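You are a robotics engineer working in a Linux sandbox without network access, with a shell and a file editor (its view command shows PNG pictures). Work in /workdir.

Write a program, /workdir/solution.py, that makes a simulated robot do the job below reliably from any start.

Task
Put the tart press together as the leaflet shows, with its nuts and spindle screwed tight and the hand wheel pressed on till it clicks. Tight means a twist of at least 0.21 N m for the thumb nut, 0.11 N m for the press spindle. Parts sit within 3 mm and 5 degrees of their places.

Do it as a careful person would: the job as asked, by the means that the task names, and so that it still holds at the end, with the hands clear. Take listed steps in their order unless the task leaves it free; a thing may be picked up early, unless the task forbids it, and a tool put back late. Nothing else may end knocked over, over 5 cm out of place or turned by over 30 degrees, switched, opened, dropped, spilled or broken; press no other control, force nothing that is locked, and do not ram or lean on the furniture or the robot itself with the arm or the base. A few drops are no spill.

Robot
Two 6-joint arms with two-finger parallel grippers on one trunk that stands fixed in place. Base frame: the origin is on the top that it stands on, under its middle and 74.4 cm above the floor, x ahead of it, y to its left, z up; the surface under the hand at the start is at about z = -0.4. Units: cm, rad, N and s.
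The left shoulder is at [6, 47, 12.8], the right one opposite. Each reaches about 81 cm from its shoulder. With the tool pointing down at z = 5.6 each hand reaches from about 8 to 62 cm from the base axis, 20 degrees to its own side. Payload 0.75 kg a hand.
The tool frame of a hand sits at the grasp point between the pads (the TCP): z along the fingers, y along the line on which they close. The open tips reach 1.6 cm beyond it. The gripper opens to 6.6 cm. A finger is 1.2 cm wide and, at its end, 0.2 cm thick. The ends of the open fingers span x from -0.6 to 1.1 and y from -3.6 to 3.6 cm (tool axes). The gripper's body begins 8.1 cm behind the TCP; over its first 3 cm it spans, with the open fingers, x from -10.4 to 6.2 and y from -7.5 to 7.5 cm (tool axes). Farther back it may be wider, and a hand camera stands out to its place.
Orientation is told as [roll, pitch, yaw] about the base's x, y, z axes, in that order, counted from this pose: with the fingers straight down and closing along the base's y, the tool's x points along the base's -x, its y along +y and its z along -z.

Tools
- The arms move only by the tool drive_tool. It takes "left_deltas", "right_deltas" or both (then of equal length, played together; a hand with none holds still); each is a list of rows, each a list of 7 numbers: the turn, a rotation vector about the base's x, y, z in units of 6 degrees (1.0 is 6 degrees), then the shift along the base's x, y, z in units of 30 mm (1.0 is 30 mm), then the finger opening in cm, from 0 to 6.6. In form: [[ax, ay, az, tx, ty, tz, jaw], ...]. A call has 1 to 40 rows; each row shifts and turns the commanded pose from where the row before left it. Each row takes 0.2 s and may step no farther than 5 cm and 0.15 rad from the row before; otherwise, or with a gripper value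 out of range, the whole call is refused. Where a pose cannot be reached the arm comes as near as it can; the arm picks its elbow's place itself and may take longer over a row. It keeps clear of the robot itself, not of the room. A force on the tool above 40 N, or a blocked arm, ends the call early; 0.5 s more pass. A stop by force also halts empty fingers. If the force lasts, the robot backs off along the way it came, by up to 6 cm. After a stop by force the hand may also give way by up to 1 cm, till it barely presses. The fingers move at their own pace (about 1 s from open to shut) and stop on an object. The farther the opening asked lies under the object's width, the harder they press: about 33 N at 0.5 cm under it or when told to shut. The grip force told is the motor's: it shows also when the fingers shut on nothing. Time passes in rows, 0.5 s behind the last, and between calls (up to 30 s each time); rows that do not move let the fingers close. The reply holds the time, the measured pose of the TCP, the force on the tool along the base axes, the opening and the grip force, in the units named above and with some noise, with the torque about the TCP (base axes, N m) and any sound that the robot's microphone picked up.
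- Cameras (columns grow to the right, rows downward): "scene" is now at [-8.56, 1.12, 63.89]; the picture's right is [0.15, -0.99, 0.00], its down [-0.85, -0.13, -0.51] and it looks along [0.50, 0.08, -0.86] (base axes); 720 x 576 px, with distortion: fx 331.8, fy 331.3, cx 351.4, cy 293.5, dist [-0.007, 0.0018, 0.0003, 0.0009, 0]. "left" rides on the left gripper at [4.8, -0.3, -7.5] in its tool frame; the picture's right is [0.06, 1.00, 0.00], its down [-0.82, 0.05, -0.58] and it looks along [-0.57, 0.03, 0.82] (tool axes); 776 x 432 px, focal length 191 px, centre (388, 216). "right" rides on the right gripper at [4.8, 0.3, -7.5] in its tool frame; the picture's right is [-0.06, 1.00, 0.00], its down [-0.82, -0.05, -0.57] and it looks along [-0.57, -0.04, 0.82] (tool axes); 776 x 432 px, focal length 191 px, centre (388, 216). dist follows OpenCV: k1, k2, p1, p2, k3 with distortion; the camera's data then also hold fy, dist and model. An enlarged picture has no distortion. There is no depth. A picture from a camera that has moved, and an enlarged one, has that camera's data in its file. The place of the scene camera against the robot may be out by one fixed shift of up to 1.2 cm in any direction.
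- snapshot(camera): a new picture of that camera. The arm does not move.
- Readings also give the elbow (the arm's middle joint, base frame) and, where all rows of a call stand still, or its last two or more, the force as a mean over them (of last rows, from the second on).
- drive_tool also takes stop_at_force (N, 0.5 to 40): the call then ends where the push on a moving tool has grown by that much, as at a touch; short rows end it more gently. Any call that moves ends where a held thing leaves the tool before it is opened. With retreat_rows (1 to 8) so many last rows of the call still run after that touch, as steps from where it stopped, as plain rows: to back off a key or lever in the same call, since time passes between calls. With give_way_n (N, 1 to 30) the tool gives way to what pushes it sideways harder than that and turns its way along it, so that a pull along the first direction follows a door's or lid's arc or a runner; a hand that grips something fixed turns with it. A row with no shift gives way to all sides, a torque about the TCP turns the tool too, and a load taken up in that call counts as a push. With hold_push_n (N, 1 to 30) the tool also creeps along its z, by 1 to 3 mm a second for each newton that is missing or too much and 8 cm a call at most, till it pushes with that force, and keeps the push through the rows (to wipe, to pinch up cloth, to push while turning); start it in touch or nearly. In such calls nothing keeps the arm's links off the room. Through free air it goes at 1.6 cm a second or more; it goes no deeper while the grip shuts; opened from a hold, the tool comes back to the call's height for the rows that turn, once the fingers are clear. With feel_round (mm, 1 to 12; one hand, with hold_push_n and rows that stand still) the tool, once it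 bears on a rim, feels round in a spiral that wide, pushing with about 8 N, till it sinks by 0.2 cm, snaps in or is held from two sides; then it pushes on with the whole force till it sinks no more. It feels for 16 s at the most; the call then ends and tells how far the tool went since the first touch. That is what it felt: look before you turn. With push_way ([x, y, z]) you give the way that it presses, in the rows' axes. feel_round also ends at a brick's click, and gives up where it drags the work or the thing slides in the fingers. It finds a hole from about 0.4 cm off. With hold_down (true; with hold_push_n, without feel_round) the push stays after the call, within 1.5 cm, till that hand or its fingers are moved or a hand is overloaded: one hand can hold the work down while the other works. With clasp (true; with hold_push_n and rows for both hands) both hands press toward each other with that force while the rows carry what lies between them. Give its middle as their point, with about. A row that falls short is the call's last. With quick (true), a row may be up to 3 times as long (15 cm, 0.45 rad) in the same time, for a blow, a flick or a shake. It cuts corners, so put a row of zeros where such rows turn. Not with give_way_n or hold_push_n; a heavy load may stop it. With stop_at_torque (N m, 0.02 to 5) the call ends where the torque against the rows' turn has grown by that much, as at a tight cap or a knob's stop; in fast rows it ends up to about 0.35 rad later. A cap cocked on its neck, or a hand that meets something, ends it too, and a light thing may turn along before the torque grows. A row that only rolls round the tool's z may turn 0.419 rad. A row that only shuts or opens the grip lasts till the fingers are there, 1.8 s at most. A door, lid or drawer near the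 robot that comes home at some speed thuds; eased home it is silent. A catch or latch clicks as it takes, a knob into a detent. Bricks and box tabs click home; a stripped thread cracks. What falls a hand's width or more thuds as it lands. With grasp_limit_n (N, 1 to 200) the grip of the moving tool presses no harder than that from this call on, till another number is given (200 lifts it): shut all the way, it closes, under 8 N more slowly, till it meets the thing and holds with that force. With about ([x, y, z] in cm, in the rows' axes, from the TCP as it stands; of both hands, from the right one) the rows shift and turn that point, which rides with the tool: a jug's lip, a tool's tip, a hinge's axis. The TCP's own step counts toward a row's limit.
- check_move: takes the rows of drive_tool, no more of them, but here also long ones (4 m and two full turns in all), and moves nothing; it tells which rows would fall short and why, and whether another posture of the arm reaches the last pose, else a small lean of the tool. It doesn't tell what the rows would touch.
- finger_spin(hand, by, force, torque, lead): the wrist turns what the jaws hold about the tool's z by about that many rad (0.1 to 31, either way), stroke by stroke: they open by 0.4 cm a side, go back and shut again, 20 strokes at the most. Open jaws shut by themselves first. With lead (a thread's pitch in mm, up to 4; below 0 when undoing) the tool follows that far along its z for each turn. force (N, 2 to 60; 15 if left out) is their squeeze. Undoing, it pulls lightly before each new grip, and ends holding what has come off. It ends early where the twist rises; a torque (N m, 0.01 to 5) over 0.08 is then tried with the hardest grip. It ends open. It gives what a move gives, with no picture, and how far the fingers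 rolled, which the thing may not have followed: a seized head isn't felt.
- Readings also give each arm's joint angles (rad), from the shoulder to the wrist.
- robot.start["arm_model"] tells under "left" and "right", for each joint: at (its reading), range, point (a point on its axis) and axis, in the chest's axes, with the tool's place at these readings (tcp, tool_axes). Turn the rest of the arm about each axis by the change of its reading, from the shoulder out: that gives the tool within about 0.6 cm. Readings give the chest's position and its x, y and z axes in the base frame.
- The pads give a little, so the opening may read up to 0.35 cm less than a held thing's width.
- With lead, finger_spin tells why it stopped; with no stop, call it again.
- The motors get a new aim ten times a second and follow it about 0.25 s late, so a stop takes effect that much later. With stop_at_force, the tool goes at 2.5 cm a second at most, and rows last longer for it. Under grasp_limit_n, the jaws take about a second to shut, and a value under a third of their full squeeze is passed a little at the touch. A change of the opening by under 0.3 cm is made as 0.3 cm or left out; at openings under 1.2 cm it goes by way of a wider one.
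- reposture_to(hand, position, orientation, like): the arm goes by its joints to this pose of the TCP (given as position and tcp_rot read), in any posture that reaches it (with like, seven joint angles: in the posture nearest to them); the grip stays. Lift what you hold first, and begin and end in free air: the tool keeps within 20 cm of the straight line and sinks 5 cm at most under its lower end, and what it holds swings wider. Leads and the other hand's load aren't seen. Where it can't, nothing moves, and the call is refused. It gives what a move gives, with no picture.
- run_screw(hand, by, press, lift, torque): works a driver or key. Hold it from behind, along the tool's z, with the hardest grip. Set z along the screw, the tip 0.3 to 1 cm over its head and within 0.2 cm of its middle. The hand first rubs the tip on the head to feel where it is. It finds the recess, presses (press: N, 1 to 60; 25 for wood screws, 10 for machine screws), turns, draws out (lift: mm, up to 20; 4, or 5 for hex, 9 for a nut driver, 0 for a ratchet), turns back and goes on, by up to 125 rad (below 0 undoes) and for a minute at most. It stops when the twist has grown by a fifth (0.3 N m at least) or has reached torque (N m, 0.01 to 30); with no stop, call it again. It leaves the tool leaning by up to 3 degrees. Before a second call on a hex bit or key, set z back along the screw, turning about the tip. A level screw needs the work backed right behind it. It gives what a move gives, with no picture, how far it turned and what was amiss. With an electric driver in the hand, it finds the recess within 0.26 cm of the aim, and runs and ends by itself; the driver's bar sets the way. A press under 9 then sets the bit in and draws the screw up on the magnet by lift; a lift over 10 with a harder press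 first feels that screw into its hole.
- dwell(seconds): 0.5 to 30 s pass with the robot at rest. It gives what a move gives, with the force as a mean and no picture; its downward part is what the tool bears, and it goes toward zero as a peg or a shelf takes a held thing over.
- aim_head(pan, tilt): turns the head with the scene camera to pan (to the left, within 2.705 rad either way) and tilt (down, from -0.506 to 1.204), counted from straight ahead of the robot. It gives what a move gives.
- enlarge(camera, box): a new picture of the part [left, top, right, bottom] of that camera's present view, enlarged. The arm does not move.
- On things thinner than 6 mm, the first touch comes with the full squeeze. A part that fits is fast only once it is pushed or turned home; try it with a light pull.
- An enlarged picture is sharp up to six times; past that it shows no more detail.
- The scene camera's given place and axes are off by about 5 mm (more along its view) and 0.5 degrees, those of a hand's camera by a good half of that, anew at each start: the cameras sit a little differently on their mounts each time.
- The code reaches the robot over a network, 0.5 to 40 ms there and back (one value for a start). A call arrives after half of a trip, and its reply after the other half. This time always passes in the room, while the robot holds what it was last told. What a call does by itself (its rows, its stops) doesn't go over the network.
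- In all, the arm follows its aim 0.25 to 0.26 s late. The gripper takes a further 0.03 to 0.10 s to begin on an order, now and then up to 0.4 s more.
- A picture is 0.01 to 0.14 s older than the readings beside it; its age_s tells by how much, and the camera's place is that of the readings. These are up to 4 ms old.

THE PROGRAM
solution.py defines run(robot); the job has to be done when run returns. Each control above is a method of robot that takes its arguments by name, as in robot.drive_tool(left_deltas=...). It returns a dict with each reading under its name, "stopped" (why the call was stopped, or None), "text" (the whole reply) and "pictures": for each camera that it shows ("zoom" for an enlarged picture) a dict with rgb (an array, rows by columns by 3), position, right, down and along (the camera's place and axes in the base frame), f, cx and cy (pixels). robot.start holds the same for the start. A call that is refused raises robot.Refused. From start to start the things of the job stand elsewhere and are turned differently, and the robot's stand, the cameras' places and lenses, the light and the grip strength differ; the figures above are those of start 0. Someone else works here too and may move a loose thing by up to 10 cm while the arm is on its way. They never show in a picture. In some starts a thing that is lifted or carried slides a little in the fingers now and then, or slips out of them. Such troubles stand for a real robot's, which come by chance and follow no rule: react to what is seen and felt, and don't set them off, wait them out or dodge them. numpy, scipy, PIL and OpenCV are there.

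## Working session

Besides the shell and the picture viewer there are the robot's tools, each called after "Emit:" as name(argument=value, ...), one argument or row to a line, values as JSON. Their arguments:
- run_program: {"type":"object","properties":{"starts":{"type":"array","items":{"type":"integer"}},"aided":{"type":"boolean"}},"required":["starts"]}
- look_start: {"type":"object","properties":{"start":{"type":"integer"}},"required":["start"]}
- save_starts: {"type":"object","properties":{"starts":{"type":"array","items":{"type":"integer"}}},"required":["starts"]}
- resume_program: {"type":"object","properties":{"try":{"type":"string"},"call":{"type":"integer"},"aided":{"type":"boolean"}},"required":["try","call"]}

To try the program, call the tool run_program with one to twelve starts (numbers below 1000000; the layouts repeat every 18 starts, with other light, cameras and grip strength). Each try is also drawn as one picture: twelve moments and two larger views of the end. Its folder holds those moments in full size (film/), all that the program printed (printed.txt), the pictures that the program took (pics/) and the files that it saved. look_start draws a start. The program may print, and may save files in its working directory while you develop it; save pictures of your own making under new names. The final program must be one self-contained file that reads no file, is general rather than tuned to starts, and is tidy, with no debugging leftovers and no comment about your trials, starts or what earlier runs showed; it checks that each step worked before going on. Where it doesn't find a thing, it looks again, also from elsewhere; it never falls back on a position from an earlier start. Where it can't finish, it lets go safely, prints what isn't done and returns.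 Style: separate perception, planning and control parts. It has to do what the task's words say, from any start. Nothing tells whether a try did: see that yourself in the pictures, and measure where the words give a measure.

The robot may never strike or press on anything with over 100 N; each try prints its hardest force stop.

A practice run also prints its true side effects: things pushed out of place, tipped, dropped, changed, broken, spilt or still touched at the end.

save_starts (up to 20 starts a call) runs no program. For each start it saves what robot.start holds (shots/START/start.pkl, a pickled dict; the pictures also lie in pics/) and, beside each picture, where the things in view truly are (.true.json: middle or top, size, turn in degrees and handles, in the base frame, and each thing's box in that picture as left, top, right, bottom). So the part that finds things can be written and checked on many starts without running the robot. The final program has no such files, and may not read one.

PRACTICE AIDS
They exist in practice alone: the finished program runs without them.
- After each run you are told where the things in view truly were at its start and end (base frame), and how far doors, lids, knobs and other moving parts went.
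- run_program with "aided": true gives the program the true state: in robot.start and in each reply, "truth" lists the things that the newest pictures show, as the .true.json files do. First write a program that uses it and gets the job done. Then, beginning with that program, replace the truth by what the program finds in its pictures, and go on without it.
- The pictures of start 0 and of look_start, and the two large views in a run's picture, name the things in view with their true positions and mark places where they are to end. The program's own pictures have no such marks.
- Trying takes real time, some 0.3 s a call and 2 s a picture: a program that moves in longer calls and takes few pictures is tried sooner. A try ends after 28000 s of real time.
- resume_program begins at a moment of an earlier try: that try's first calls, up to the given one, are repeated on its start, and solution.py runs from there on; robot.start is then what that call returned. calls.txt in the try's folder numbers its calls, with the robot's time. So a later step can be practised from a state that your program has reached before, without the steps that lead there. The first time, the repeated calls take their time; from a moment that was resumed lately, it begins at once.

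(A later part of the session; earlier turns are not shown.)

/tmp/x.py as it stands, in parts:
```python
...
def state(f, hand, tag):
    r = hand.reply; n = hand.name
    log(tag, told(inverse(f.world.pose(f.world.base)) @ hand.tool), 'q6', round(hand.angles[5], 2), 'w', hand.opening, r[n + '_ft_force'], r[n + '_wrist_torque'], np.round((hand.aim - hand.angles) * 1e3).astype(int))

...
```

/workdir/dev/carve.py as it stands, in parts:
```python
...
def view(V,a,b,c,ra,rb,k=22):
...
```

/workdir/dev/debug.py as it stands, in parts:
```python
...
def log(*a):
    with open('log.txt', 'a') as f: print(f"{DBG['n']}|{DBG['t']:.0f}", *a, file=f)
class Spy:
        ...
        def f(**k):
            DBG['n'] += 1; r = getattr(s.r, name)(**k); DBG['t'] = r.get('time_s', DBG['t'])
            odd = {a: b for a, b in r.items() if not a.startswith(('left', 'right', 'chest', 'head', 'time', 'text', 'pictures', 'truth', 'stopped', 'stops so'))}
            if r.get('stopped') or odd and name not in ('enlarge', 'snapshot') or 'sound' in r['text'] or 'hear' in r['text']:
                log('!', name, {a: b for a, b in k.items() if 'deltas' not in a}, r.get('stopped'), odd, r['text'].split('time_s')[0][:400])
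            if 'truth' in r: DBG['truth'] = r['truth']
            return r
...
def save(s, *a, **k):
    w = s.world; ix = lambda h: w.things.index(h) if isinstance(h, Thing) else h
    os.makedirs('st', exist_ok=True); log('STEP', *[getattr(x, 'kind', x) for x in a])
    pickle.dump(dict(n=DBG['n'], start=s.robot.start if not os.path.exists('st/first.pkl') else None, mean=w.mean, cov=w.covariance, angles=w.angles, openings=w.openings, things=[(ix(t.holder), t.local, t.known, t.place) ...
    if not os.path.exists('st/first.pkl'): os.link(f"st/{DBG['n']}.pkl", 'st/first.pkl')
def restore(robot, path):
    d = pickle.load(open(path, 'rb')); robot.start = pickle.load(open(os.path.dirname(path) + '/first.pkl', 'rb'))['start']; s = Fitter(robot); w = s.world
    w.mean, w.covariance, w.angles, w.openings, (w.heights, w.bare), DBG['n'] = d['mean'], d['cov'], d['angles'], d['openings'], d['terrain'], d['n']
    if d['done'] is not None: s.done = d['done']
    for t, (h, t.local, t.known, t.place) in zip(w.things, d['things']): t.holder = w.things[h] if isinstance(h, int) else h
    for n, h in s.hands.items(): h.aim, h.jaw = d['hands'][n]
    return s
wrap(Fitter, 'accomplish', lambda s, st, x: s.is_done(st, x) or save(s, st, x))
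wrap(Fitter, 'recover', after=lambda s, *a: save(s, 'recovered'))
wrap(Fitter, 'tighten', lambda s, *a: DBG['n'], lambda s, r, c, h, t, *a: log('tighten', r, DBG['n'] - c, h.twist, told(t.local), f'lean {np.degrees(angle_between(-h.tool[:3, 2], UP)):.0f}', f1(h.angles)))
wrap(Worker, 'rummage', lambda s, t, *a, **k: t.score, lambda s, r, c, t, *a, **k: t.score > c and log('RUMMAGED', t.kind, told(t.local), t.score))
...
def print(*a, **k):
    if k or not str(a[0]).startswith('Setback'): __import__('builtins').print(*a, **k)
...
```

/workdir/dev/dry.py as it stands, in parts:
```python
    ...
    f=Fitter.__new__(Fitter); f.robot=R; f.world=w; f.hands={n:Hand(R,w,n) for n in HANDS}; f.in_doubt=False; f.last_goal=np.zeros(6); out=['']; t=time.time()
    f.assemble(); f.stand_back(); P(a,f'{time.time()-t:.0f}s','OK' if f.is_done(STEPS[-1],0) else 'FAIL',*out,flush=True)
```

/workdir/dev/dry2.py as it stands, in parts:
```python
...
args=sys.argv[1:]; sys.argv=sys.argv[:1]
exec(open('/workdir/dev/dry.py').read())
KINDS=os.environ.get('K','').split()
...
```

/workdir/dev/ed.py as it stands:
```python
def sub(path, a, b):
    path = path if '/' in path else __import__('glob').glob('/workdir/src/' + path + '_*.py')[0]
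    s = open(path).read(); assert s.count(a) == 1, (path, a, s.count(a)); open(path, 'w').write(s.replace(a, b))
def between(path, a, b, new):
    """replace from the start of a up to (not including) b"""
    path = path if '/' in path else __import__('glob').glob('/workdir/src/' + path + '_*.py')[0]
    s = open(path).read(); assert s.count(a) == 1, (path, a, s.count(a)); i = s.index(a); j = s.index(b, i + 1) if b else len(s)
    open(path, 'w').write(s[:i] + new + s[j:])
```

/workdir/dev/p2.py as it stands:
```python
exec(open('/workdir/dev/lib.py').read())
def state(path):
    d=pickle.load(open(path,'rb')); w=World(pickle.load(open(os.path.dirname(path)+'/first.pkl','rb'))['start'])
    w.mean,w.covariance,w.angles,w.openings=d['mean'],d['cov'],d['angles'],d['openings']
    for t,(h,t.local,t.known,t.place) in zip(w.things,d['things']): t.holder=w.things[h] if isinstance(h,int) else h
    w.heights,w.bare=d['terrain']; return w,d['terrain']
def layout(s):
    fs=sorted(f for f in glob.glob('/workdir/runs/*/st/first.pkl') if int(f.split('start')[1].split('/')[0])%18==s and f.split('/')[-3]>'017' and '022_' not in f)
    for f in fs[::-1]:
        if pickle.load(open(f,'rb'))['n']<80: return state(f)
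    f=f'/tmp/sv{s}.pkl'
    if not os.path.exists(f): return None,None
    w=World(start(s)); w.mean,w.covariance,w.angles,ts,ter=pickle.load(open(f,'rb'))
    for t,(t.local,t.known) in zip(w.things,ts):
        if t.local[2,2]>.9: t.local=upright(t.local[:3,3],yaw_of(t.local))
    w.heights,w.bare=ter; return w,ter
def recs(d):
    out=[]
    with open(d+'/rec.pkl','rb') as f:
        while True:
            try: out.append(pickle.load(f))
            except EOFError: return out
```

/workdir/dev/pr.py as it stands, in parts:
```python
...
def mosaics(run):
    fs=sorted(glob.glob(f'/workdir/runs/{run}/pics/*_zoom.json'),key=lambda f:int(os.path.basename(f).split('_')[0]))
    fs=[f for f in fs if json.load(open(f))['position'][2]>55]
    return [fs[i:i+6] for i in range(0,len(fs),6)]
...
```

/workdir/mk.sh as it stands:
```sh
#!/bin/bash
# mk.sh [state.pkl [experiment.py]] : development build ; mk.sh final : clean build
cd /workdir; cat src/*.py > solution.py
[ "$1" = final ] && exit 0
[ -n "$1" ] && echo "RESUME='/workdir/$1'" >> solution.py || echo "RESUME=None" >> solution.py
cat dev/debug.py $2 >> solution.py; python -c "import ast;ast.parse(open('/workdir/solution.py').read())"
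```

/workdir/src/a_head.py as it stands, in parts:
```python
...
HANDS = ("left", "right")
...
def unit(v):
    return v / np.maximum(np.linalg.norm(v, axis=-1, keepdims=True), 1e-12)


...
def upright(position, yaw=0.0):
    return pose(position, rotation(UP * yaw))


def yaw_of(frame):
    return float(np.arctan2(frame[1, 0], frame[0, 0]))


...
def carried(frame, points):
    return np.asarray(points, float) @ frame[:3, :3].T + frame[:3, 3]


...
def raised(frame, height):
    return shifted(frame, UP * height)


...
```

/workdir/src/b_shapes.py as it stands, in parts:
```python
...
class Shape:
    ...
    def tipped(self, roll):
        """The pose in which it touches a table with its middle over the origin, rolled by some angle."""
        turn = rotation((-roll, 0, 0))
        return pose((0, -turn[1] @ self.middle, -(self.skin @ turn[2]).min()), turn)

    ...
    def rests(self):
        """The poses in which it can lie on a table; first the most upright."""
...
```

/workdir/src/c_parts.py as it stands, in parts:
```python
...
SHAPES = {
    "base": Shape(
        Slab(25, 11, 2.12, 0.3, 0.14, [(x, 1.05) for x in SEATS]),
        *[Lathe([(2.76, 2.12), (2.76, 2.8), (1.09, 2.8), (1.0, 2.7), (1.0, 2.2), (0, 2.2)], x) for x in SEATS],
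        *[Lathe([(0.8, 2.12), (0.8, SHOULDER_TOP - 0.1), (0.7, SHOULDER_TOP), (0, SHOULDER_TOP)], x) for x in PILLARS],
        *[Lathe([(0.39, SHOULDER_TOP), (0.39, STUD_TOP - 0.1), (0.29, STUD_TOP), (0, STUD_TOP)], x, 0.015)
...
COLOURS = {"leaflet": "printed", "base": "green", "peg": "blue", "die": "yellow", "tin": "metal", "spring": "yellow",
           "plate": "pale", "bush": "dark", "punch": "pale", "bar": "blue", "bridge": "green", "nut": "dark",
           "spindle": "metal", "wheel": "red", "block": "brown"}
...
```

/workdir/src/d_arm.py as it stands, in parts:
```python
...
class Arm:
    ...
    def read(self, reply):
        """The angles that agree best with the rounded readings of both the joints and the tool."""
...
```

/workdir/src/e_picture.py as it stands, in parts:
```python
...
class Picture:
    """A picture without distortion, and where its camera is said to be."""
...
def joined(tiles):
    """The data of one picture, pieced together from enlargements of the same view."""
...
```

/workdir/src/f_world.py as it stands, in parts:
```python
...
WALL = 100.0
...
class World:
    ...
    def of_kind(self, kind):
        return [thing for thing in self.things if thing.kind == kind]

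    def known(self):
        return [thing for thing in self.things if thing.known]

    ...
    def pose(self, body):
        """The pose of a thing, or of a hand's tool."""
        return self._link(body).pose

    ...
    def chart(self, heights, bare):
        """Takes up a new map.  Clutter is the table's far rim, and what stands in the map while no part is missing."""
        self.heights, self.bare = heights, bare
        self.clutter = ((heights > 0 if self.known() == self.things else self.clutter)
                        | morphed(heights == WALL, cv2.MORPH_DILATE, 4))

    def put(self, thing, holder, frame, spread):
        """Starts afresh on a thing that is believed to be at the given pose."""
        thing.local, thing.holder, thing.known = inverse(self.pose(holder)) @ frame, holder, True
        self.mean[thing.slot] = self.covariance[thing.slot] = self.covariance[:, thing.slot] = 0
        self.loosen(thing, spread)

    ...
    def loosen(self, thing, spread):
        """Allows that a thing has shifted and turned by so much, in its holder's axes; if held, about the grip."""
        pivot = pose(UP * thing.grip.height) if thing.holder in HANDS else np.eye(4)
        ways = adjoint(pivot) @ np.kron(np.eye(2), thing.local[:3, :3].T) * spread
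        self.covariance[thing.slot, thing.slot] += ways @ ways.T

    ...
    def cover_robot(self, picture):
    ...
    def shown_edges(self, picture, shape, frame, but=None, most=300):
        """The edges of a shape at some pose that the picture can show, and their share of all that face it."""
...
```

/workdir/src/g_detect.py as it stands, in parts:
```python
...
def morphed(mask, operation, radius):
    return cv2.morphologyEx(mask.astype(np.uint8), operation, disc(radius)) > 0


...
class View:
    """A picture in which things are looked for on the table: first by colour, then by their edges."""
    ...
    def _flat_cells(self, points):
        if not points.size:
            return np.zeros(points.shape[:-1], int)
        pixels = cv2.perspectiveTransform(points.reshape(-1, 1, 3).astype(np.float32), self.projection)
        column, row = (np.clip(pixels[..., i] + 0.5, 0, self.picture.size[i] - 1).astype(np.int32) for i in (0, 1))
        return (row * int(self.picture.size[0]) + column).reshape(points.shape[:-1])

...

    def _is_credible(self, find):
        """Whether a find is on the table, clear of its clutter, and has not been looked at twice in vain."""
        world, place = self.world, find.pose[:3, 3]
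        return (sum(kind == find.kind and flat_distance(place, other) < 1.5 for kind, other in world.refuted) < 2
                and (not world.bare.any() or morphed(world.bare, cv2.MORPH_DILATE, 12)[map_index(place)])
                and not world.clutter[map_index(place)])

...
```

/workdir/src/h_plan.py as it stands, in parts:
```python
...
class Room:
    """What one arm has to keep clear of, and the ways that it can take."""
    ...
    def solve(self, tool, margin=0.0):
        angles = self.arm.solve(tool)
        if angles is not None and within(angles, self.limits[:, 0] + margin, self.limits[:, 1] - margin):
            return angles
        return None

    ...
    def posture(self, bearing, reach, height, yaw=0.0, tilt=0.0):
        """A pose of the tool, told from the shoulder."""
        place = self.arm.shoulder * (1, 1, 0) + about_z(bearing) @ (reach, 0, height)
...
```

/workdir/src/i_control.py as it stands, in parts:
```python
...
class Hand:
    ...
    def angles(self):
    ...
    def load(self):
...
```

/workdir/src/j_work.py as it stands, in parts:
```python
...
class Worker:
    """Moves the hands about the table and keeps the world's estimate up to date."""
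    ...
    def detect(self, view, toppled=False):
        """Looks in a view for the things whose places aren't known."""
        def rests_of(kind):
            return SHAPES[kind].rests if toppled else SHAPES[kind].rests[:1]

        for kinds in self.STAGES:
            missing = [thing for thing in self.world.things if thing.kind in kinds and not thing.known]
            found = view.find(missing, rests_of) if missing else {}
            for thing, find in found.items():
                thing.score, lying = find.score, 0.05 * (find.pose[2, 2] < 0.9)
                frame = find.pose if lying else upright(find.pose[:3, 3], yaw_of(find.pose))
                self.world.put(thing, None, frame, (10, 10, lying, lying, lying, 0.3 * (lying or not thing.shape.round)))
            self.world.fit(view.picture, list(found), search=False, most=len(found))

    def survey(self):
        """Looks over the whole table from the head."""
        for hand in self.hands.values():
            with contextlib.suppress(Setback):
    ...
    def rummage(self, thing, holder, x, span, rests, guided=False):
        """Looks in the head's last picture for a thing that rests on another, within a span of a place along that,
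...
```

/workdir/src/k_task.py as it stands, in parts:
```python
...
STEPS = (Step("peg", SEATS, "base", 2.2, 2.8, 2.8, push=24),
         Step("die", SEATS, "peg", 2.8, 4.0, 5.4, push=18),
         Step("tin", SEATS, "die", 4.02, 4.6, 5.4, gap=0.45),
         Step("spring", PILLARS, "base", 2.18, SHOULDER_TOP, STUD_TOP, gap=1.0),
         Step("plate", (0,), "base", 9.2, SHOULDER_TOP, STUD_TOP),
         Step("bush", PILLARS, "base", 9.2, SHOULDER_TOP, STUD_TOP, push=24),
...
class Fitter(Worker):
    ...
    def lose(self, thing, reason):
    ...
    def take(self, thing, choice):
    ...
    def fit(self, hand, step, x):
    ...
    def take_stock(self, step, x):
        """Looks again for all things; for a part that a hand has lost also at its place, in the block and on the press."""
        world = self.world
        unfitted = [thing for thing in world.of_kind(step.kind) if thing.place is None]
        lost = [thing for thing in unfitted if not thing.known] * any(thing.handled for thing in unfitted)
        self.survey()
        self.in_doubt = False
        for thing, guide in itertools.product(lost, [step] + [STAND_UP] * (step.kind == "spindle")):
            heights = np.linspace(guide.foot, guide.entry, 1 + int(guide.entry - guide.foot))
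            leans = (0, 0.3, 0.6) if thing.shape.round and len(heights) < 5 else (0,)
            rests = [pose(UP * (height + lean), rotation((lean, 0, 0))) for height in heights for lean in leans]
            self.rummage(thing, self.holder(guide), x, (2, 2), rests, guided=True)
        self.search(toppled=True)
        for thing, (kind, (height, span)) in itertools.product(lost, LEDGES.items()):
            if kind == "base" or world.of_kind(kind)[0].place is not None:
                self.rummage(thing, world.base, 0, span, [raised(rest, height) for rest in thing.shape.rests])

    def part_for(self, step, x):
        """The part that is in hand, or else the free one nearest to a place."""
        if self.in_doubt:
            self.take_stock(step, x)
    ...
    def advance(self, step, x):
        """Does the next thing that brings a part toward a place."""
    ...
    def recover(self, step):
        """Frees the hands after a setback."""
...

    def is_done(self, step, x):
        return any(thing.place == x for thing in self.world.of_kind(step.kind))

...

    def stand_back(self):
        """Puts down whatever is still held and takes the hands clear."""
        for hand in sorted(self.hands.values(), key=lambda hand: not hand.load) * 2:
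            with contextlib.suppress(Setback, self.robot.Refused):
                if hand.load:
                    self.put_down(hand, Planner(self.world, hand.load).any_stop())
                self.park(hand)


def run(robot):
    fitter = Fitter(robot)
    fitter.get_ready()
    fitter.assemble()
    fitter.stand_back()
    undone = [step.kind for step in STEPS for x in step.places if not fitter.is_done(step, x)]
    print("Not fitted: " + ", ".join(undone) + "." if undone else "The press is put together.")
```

View /tmp/m.png

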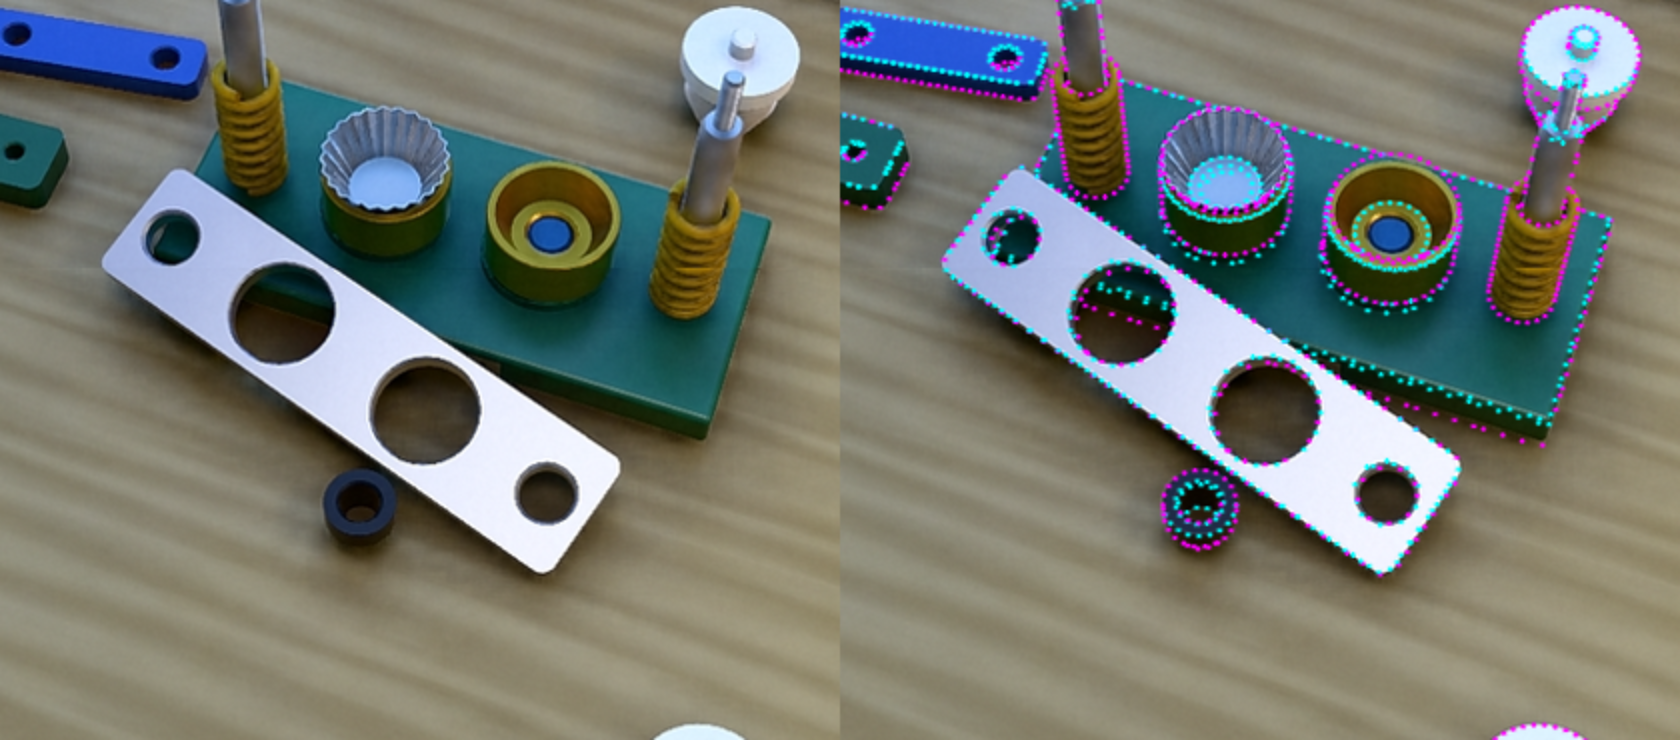

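```bash
cd /workdir && python - <<'E'
exec(open('/workdir/dev/ed.py').read())
between('j', '''        def rests_of(kind):
            return SHAPES[kind].rests if''', '''            self.world.fit(view.picture, list(found)''', '''        def rests_of(kind):
            shape = SHAPES[kind]
            return shape.rests + [shape.tipped(0.35)] * (kind in propped) if toppled else shape.rests[:1]

        propped = [thing.kind for thing in self.world.things if thing.handled and not thing.shape.round]
        for kinds in self.STAGES:
            missing = [thing for thing in self.world.things if thing.kind in kinds and not thing.known]
            found = view.find(missing, rests_of) if missing else {}
            for thing, find in found.items():
                thing.score, lying = find.score, 0.05 * (find.pose[2, 2] < 0.98)
                frame = find.pose if lying else upright(find.pose[:3, 3], yaw_of(find.pose))
                self.world.put(thing, None, frame, (10, 10, lying, lying, lying, 0.3 * (lying or not thing.shape.round)))
                if thing.kind in propped:
                    self.world.loosen(thing, (0, 0, 1, 0.2, 0.2, 0.1))
''')
sub('j', '''"""Looks in a view for the things whose places aren't known."""''', '''"""Looks in a view for the things whose places aren't known.  A long part that has fallen may lie propped up."""''')
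sub('g', '''    def _is_credible(self, find):''', '''    def belies(self, thing):
        """Whether a thing's place is in plain view, but doesn't show its colour."""
        frame = self.world.pose(thing)
        edges, share = self.world.shown_edges(self.picture, thing.shape, frame, thing)
        inside = carried(frame, edges[:, :3] - 0.4 * unit(edges[:, :3] - thing.shape.middle))
        return share > 0.6 and self.masks[COLOURS[thing.kind]].take(self._flat_cells(inside)).mean() < 0.25

    def _is_credible(self, find):''')
sub('k', '''                self.rummage(thing, world.base, 0, span, [raised(rest, height) for rest in thing.shape.rests])
''', '''                self.rummage(thing, world.base, 0, span, [raised(rest, height) for rest in thing.shape.rests])
        for tin in world.of_kind("tin"):
            if any(thing.known for thing in lost) and tin.place is not None and self.overview.belies(tin):
                self.lose(tin, "has been knocked out of its die")
''')
between('k', '''    def is_done(self, step, x):''', '''    def stand_back(self):''', '''    def undone(self):
        """The steps and places that still lack their parts, in the leaflet's order."""
        return [(step, x) for step in STEPS for x in step.places
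                if not any(thing.place == x for thing in self.world.of_kind(step.kind))]

    def accomplish(self, step, x):
        """Works at a place till it is another's turn.  Tells whether it got so far."""
        self.world.mishaps.clear()
        self.world.refuted.clear()
        for hand in self.hands.values():
            hand.clicks = 0
        for _ in range(14):
            try:
                self.advance(step, x)
            except (Setback, self.robot.Refused) as setback:
                print(f"Setback: {setback}.")
                self.world.mishaps.append(self.last_goal)
                with contextlib.suppress(Setback, self.robot.Refused):
                    self.recover(step)
            if (step, x) not in self.undone()[:1]:
                return True
        return False

    def assemble(self):
        for _ in range(2 * len(self.undone())):
            if not (self.undone() and self.accomplish(*self.undone()[0])):
                return

''')
sub('k', "undone = [step.kind for step in STEPS for x in step.places if not fitter.is_done(step, x)]", "undone = [step.kind for step, _ in fitter.undone()]")
sub('/workdir/dev/debug.py', "lambda s, st, x: s.is_done(st, x) or save(s, st, x))", "lambda s, st, x: save(s, st, x))")
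sub('/workdir/dev/debug.py', "    for n, h in s.hands.items(): h.aim, h.jaw = d['hands'][n]\n", "    for n, h in s.hands.items(): h.aim, h.jaw = d['hands'][n]\n    w.clutter = (w.heights > 0) | morphed(w.heights == WALL, cv2.MORPH_DILATE, 4)\n    for t in w.things:\n        if not t.known: t.handled = s.in_doubt = True\n")
sub('/workdir/dev/dry.py', "f.is_done(STEPS[-1],0)", "not f.undone()")
E
cat > dev/pr2.py <<'E'
__name__='x'
exec(open('/workdir/dev/pr.py').read())
import re
for d in sorted(glob.glob('/workdir/runs/04[1237]_start*')):
    run=d.split('/')[-1]
    if not os.path.exists(d+'/log.txt'): continue
    ns=sorted({int(l.split('|')[0]) for l in open(d+'/log.txt') if 'detect scene' in l}); ms=mosaics(run)
    sts=sorted(int(os.path.basename(f)[:-4]) for f in glob.glob(d+'/st/[0-9]*.pkl'))
    if len(ms)!=len(ns): ns=ns[:min(len(ms),2)]
    for n,m in list(zip(ns,ms))[1:]:
        if not sts or sts[0]>=n: continue
        w,_=state(f'{d}/st/{max(s for s in sts if s<n)}.pkl')
        tins=[t for t in w.of_kind('tin') if t.place is not None]
        if not tins: continue
        for h in HANDS:
            r=Room(w,h); w.angles[h]=r.solve(r.posture(Worker.REST_BEARINGS[h],30,23))
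        v=View(w,w.cover_robot(Picture('scene',joined([load(f[:-5]+'.png') for f in m])))); o=[]
        for t in tins:
            e,sh=w.shown_edges(v.picture,t.shape,w.pose(t),t); ins=carried(w.pose(t),e[:,:3]-.4*unit(e[:,:3]-t.shape.middle))
            o+=[f"{sh:.2f}/{v.masks['metal'].take(v._flat_cells(ins)).mean():.2f}/{v.masks['yellow'].take(v._flat_cells(ins)).mean():.2f}"]
        print(run,n,*o,flush=True)
E
python dev/pr2.py 2>&1 | tail -50
```

```text
047_start73 701 0.65/1.00/0.00 0.43/0.91/0.00
047_start75 779 0.61/1.00/0.00 0.58/1.00/0.00
047_start75 804 0.60/1.00/0.00 0.58/1.00/0.00
047_start75 875 0.63/1.00/0.00 0.58/1.00/0.00
047_start75 1385 0.44/0.62/0.00 0.41/0.81/0.00
047_start77 879 0.48/0.92/0.00 0.47/0.91/0.00
047_start80 629 0.13/1.00/0.00 0.17/1.00/0.00
/workdir/dev/pr2.py:20: RuntimeWarning: Mean of empty slice.
  o+=[f"{sh:.2f}/{v.masks['metal'].take(v._flat_cells(ins)).mean():.2f}/{v.masks['yellow'].take(v._flat_cells(ins)).mean():.2f}"]
numpy/_core/_methods.py:144: RuntimeWarning: invalid value encountered in scalar divide
  ret = ret.dtype.type(ret / rcount)
047_start80 1106 0.00/nan/nan 0.00/nan/nan
047_start80 1130 0.00/nan/nan 0.00/nan/nan
047_start83 298 0.86/1.00/0.00
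047_start83 1071 0.50/0.89/0.00 0.48/0.91/0.00
047_start83 1096 0.50/0.86/0.00 0.48/0.91/0.00
047_start83 1400 0.50/0.84/0.00 0.48/0.89/0.00
047_start84 345 0.86/1.00/0.00
047_start84 461 0.84/1.00/0.00 0.87/1.00/0.00
047_start85 280 0.82/1.00/0.00 0.78/1.00/0.00
047_start85 1087 0.44/0.97/0.00 0.43/0.97/0.00
047_start85 1097 0.42/1.00/0.00 0.42/0.97/0.00
047_start85 1107 0.42/0.97/0.00 0.42/0.93/0.00
047_start85 1118 0.42/0.97/0.00 0.42/0.97/0.00
047_start85 1129 0.42/0.97/0.00 0.42/0.97/0.00
047_start86 428 0.88/0.15/0.74 0.85/1.00/0.00
047_start86 434 0.88/0.20/0.74 0.85/1.00/0.00
047_start86 453 0.85/0.17/0.72 0.86/1.00/0.00
047_start86 479 0.85/0.16/0.73 0.86/1.00/0.00
047_start86 505 0.83/0.14/0.75 0.86/1.00/0.00
047_start86 531 0.82/0.10/0.76 0.90/1.00/0.00
047_start86 557 0.78/0.12/0.78 0.90/1.00/0.00
047_start86 570 0.78/0.14/0.76 0.90/1.00/0.00
047_start86 596 0.78/0.12/0.79 0.90/1.00/0.00
047_start86 622 0.78/0.11/0.81 0.90/1.00/0.00
047_start86 648 0.77/0.09/0.81 0.90/1.00/0.00
047_start86 674 0.76/0.09/0.82 0.90/1.00/0.00
047_start88 606 0.79/1.00/0.00 0.85/1.00/0.00
047_start88 634 0.84/1.00/0.00 0.85/1.00/0.00
047_start88 665 0.84/1.00/0.00 0.85/1.00/0.00
047_start88 678 0.84/1.00/0.00 0.87/1.00/0.00
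047_start88 691 0.86/1.00/0.00 0.87/1.00/0.00
047_start88 720 0.84/1.00/0.00 0.87/1.00/0.00
047_start88 749 0.84/1.00/0.00 0.87/1.00/0.00
047_start88 778 0.84/1.00/0.00 0.89/1.00/0.00
047_start88 807 0.84/1.00/0.00 0.89/1.00/0.00
047_start88 836 0.84/1.00/0.00 0.89/1.00/0.00
047_start88 865 0.86/1.00/0.00 0.89/1.00/0.00
047_start88 894 0.86/1.00/0.00 0.89/1.00/0.00
047_start88 923 0.86/1.00/0.00 0.89/1.00/0.00
```

```bash
cd /workdir && python - <<'E'
exec(open('/workdir/dev/ed.py').read())
sub('g', "return share > 0.6 and self.masks[COLOURS[thing.kind]].take(self._flat_cells(inside)).mean() < 0.25", "return share > 0.7 and self.masks[COLOURS[thing.kind]].take(self._flat_cells(inside)).mean() < 0.4")
E
cat > dev/x_upto.py <<'E'


def experiment(s):
    while s.undone()[0][0].kind != 'punch' and s.accomplish(*s.undone()[0]): pass
E
./mk.sh runs/047_start86/st/421.pkl dev/x_upto.py; grep -n -E '^ *42[0-2]\b' runs/047_start86/calls.txt | cut -c1-120
```

```text
420:420 563.3 s drive_tool
421:421 564.9 s drive_tool
422:422 568.4 s drive_tool
```

Emit:
resume_program(
  try="047_start86",
  call=421,
)

```text
start 86: the program ran to its end; ended at 918 s after 203 calls; force stops 0; side effects: none; picture: runs/048_start86/film.png
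truly, at the start (base frame, cm): tart press base middle [33.1, 13.0, 7.5], turned -92.0 degrees; centring peg middle [16.3, 27.9, 0.0], turned 170.0 degrees; cup die middle [23.9, -13.8, 0.4], turned -146.0 degrees; fluted tart tin middle [60.3, -17.0, 0.2], turned -55.0 degrees; pillar spring middle [26.1, -6.1, 2.6], turned 71.0 degrees; guide bush middle [19.4, 13.3, 0.2], turned 103.0 degrees; shell punch middle [11.2, -2.1, 1.9], turned -80.0 degrees; centring peg middle [23.1, 17.7, 0.0], turned -83.0 degrees; cup die middle [23.1, -30.4, 0.4], turned -76.0 degrees; fluted tart tin middle [40.4, -7.6, 0.2], turned -13.0 degrees; pillar spring middle [17.8, -3.8, 2.6], turned 152.0 degrees; guide bush middle [31.8, -14.6, 0.2], turned -121.0 degrees; shell punch middle [44.9, 3.5, 1.9], turned 175.0 degrees; punch plate middle [21.2, 51.3, -0.3], turned 94.0 degrees; pressure bar middle [38.9, 33.2, -0.3], turned 96.0 degrees; press bridge middle [31.7, 43.6, 0.3], turned -90.0 degrees
truly, at the end (base frame, cm): tart press base middle [33.1, 13.0, 7.5], turned -92.0 degrees; cup die middle [33.0, 9.2, 3.2], turned -124.0 degrees; fluted tart tin middle [33.2, 16.6, 4.2], turned 132.0 degrees; pillar spring middle [32.8, 3.3, 4.8], turned 91.0 degrees; guide bush middle [19.4, 13.3, 0.2], turned 103.0 degrees; shell punch middle [11.2, -2.1, 1.9], turned -80.0 degrees; centring peg middle [33.0, 9.2, 2.2], turned 27.0 degrees; cup die middle [33.2, 16.6, 3.2], turned -32.0 degrees; fluted tart tin middle [42.9, -12.0, 0.2], turned 76.0 degrees; pillar spring middle [33.5, 22.7, 4.8], turned -175.0 degrees; guide bush middle [31.8, -14.6, 0.2], turned -121.0 degrees; shell punch middle [44.9, 3.5, 1.9], turned 175.0 degrees; punch plate middle [25.3, 15.5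, 1.3], turned 71.0 degrees; pressure bar middle [38.9, 33.2, -0.3], turned 96.0 degrees; press bridge middle [31.7, 43.6, 0.3], turned -90.0 degrees; thumb nut middle [46.6, 37.3, -0.1], turned -89.0 degrees
```

```bash
cd /workdir && grep -v -E 'look tool|no room|recovered' runs/048_start86/log.txt | head -24 | cut -c1-170; python - <<'E'
import cv2
im=cv2.imread('/workdir/runs/048_start86/ov/0428.jpg'); print(im.shape); cv2.imwrite('/tmp/m.png',im[350:950,750:1650])
E
```

```text
421|0 STEP plate 0
428|568 detect scene missing [] new plate[25.6 15.3]0.87
428|568 detect scene missing [] new
428|568 FORGET tin [328.7 90.0 40.4 -0.7 0.5 9.5]
428|568 SETBACK the tin has been knocked out of its die
428|568 STEP tin -3.7
434|568 detect scene missing ['tin'] new
434|568 detect scene missing ['tin'] new
437|601 detect left missing ['tin'] new
440|604 detect left missing ['tin'] new
443|609 detect left missing ['tin'] new
446|612 detect left missing ['tin'] new
450|621 detect right missing ['tin'] new
453|625 detect right missing [] new tin[26.5 43.1]0.65
453|625 take tin left cost 2.4 [289.8 425.9 30.6 -35.2 7.1 167.9] [-0.2 0.3 2.1 -0.0 1.4 -0.0]
461|641   desc 5 to 0.00 got -0.01 [-0.6 -0.3 0.4 0.8 -0.1] [2.0 0.6 4.8]
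463|647 SETBACK the tin was missed by the fingers
465|650 take tin left cost 2.7 [289.9 428.0 31.6 -47.6 11.4 5.0] [-0.2 0.4 2.0 -0.0 1.6 2.9]
468|656 FORGET tin [267.2 433.7 14.0 59.4 -10.5 -103.2]
468|656 SETBACK the tin isn't where it was
476|665 detect scene missing ['tin'] new
476|665 detect scene missing ['tin'] new
479|676 detect left missing ['tin'] new
482|679 detect left missing ['tin'] new
(1147, 2053, 3)
```

View /tmp/m.png

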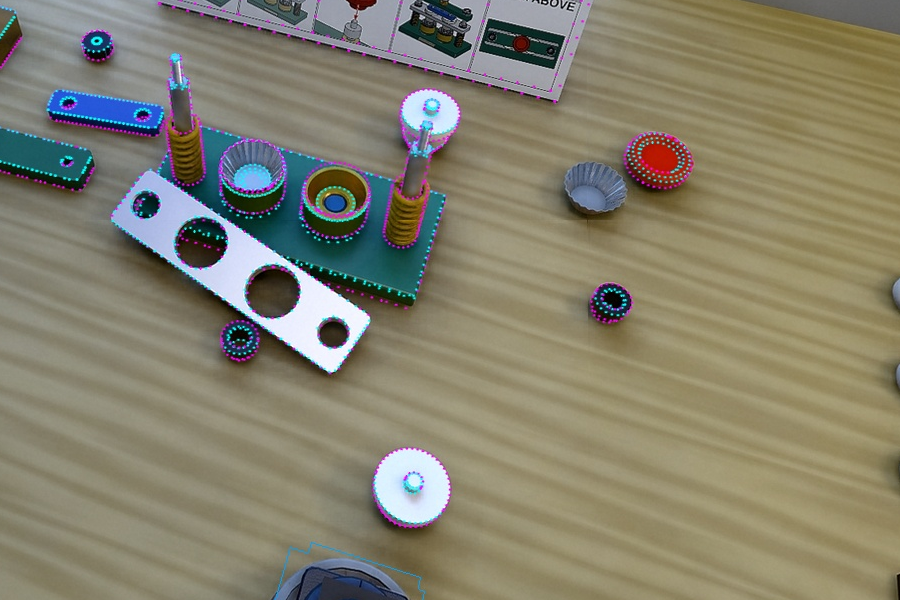

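```bash
cd /workdir && python - <<'E'
exec(open('/workdir/dev/ed.py').read())
between('f', '''        """Takes up a new map.''', '''    def put(self''', '''        """Takes up a new map.  Clutter is the table's far rim, and what stands in the map beside the untouched kit."""
        self.heights, self.bare = heights, bare
        untouched = all(thing.known and not thing.handled for thing in self.things)
        self.clutter = (heights > 0 if untouched else self.clutter) | morphed(heights == WALL, cv2.MORPH_DILATE, 4)

''')
sub('/workdir/dev/debug.py', "        if not t.known: t.handled = s.in_doubt = True\n", "        if not t.known: s.in_doubt = True\n        t.handled = not t.known or bool(t.holder)\n")
E
./mk.sh runs/047_start86/st/421.pkl dev/x_upto.py
```

```text
(no output)
```

Emit:
resume_program(
  try="047_start86",
  call=421,
)

```text
start 86: the program ran to its end; ended at 901 s after 251 calls; force stops 0; side effects: none; picture: runs/049_start86/film.png
truly, at the start (base frame, cm): tart press base middle [33.1, 13.0, 7.5], turned -92.0 degrees; centring peg middle [16.3, 27.9, 0.0], turned 170.0 degrees; cup die middle [23.9, -13.8, 0.4], turned -146.0 degrees; fluted tart tin middle [60.3, -17.0, 0.2], turned -55.0 degrees; pillar spring middle [26.1, -6.1, 2.6], turned 71.0 degrees; guide bush middle [19.4, 13.3, 0.2], turned 103.0 degrees; shell punch middle [11.2, -2.1, 1.9], turned -80.0 degrees; centring peg middle [23.1, 17.7, 0.0], turned -83.0 degrees; cup die middle [23.1, -30.4, 0.4], turned -76.0 degrees; fluted tart tin middle [40.4, -7.6, 0.2], turned -13.0 degrees; pillar spring middle [17.8, -3.8, 2.6], turned 152.0 degrees; guide bush middle [31.8, -14.6, 0.2], turned -121.0 degrees; shell punch middle [44.9,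 3.5, 1.9], turned 175.0 degrees; punch plate middle [21.2, 51.3, -0.3], turned 94.0 degrees; pressure bar middle [38.9, 33.2, -0.3], turned 96.0 degrees; press bridge middle [31.7, 43.6, 0.3], turned -90.0 degrees
truly, at the end (base frame, cm): tart press base middle [33.1, 13.0, 7.5], turned -92.0 degrees; cup die middle [33.0, 9.2, 3.2], turned -124.0 degrees; fluted tart tin middle [33.2, 16.6, 4.2], turned 132.0 degrees; pillar spring middle [32.8, 3.2, 4.8], turned 91.0 degrees; guide bush middle [32.7, 3.3, 9.5], turned -1.0 degrees; shell punch middle [11.2, -2.1, 1.9], turned -80.0 degrees; cup die middle [33.2, 16.6, 3.2], turned -32.0 degrees; fluted tart tin middle [33.0, 9.2, 4.2], turned 138.0 degrees; pillar spring middle [33.5, 22.7, 4.8], turned -175.0 degrees; guide bush middle [33.5, 22.6, 9.5], turned -56.0 degrees; shell punch middle [44.9, 3.5, 1.9], turned 175.0 degrees; punch plate middle [33.1, 13.0, 8.9], turned 88.0 degrees; pressure bar middle [38.9, 33.2, -0.3], turned 96.0 degrees; press bridge middle [31.7, 43.6, 0.3], turned -90.0 degrees; thumb nut middle [46.6, 37.3, -0.1], turned -89.0 degrees; thumb nut middle [60.5, 41.4, -0.1], turned 165.0 degrees
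```

```bash
cd /workdir && grep -v -E 'look tool|no room|recovered|  desc|took' runs/049_start86/log.txt | head -40 | cut -c1-150
```

```text
421|0 STEP plate 0
428|568 detect scene missing [] new plate[25.6 15.3]0.88
428|568 detect scene missing [] new
428|568 FORGET tin [328.7 90.0 40.4 -0.7 0.5 9.5]
428|568 SETBACK the tin has been knocked out of its die
428|568 STEP tin -3.7
434|568 detect scene missing [] new tin[42.8 -12.2]0.85
434|568 detect scene missing [] new
434|568 take tin right cost 0.5 [430.8 -122.8 29.7 0.0 0.0 170.5] [0.8 0.7 1.3 -0.0 1.2 0.9]
462|633 put tin None [199.9 -19.5 0.0 0.0 -0.0 72.9]
462|633 take tin left cost 1.0 [201.4 -21.5 29.7 -0.0 0.0 126.7] [-1.3 0.6 1.3 -0.0 1.2 -0.4]
487|670 put tin on base [-37.9 -0.3 39.7 0.7 0.3 -19.5]
487|670 STEP plate 0
487|670 take plate left cost 1.5 [249.7 150.7 33.7 15.6 -0.9 71.3] [-1.2 0.2 2.1 0.3 0.8 0.5]
519|706 put plate on base [0.5 -0.4 92.0 0.1 0.3 0.2]
520|709 STEP bush -9.7
520|709 take bush left cost 1.8 [195.0 128.5 30.7 0.0 0.0 112.2] [-1.2 0.2 2.0 -0.0 0.9 -0.1]
560|756 put bush on base [-97.4 0.3 91.7 0.9 -1.0 171.0]
583|784 pressed [-97.2 -0.4 91.9 0.7 -0.3 0.0]
583|784 STEP bush 9.7
583|784 take bush right cost 0.4 [319.4 -146.4 30.7 0.0 0.0 -131.5] [0.9 0.4 1.8 -0.0 1.0 0.0]
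613|828 put bush None [200.8 -18.5 -0.0 0.0 -0.0 19.6]
613|828 take bush left cost 1.2 [201.4 -20.9 30.7 -0.0 0.0 102.6] [-1.3 0.6 1.3 -0.0 1.2 0.0]
652|880 put bush on base [96.5 -0.3 92.1 0.3 0.1 -24.7]
672|901 pressed [96.5 -0.4 92.2 0.3 0.3 -0.0]
672|901 END real 505 cpu 60 MB 364
```

```bash
cd /workdir && ./mk.sh && cp -r src bak/src050
```

```text
(no output)
```

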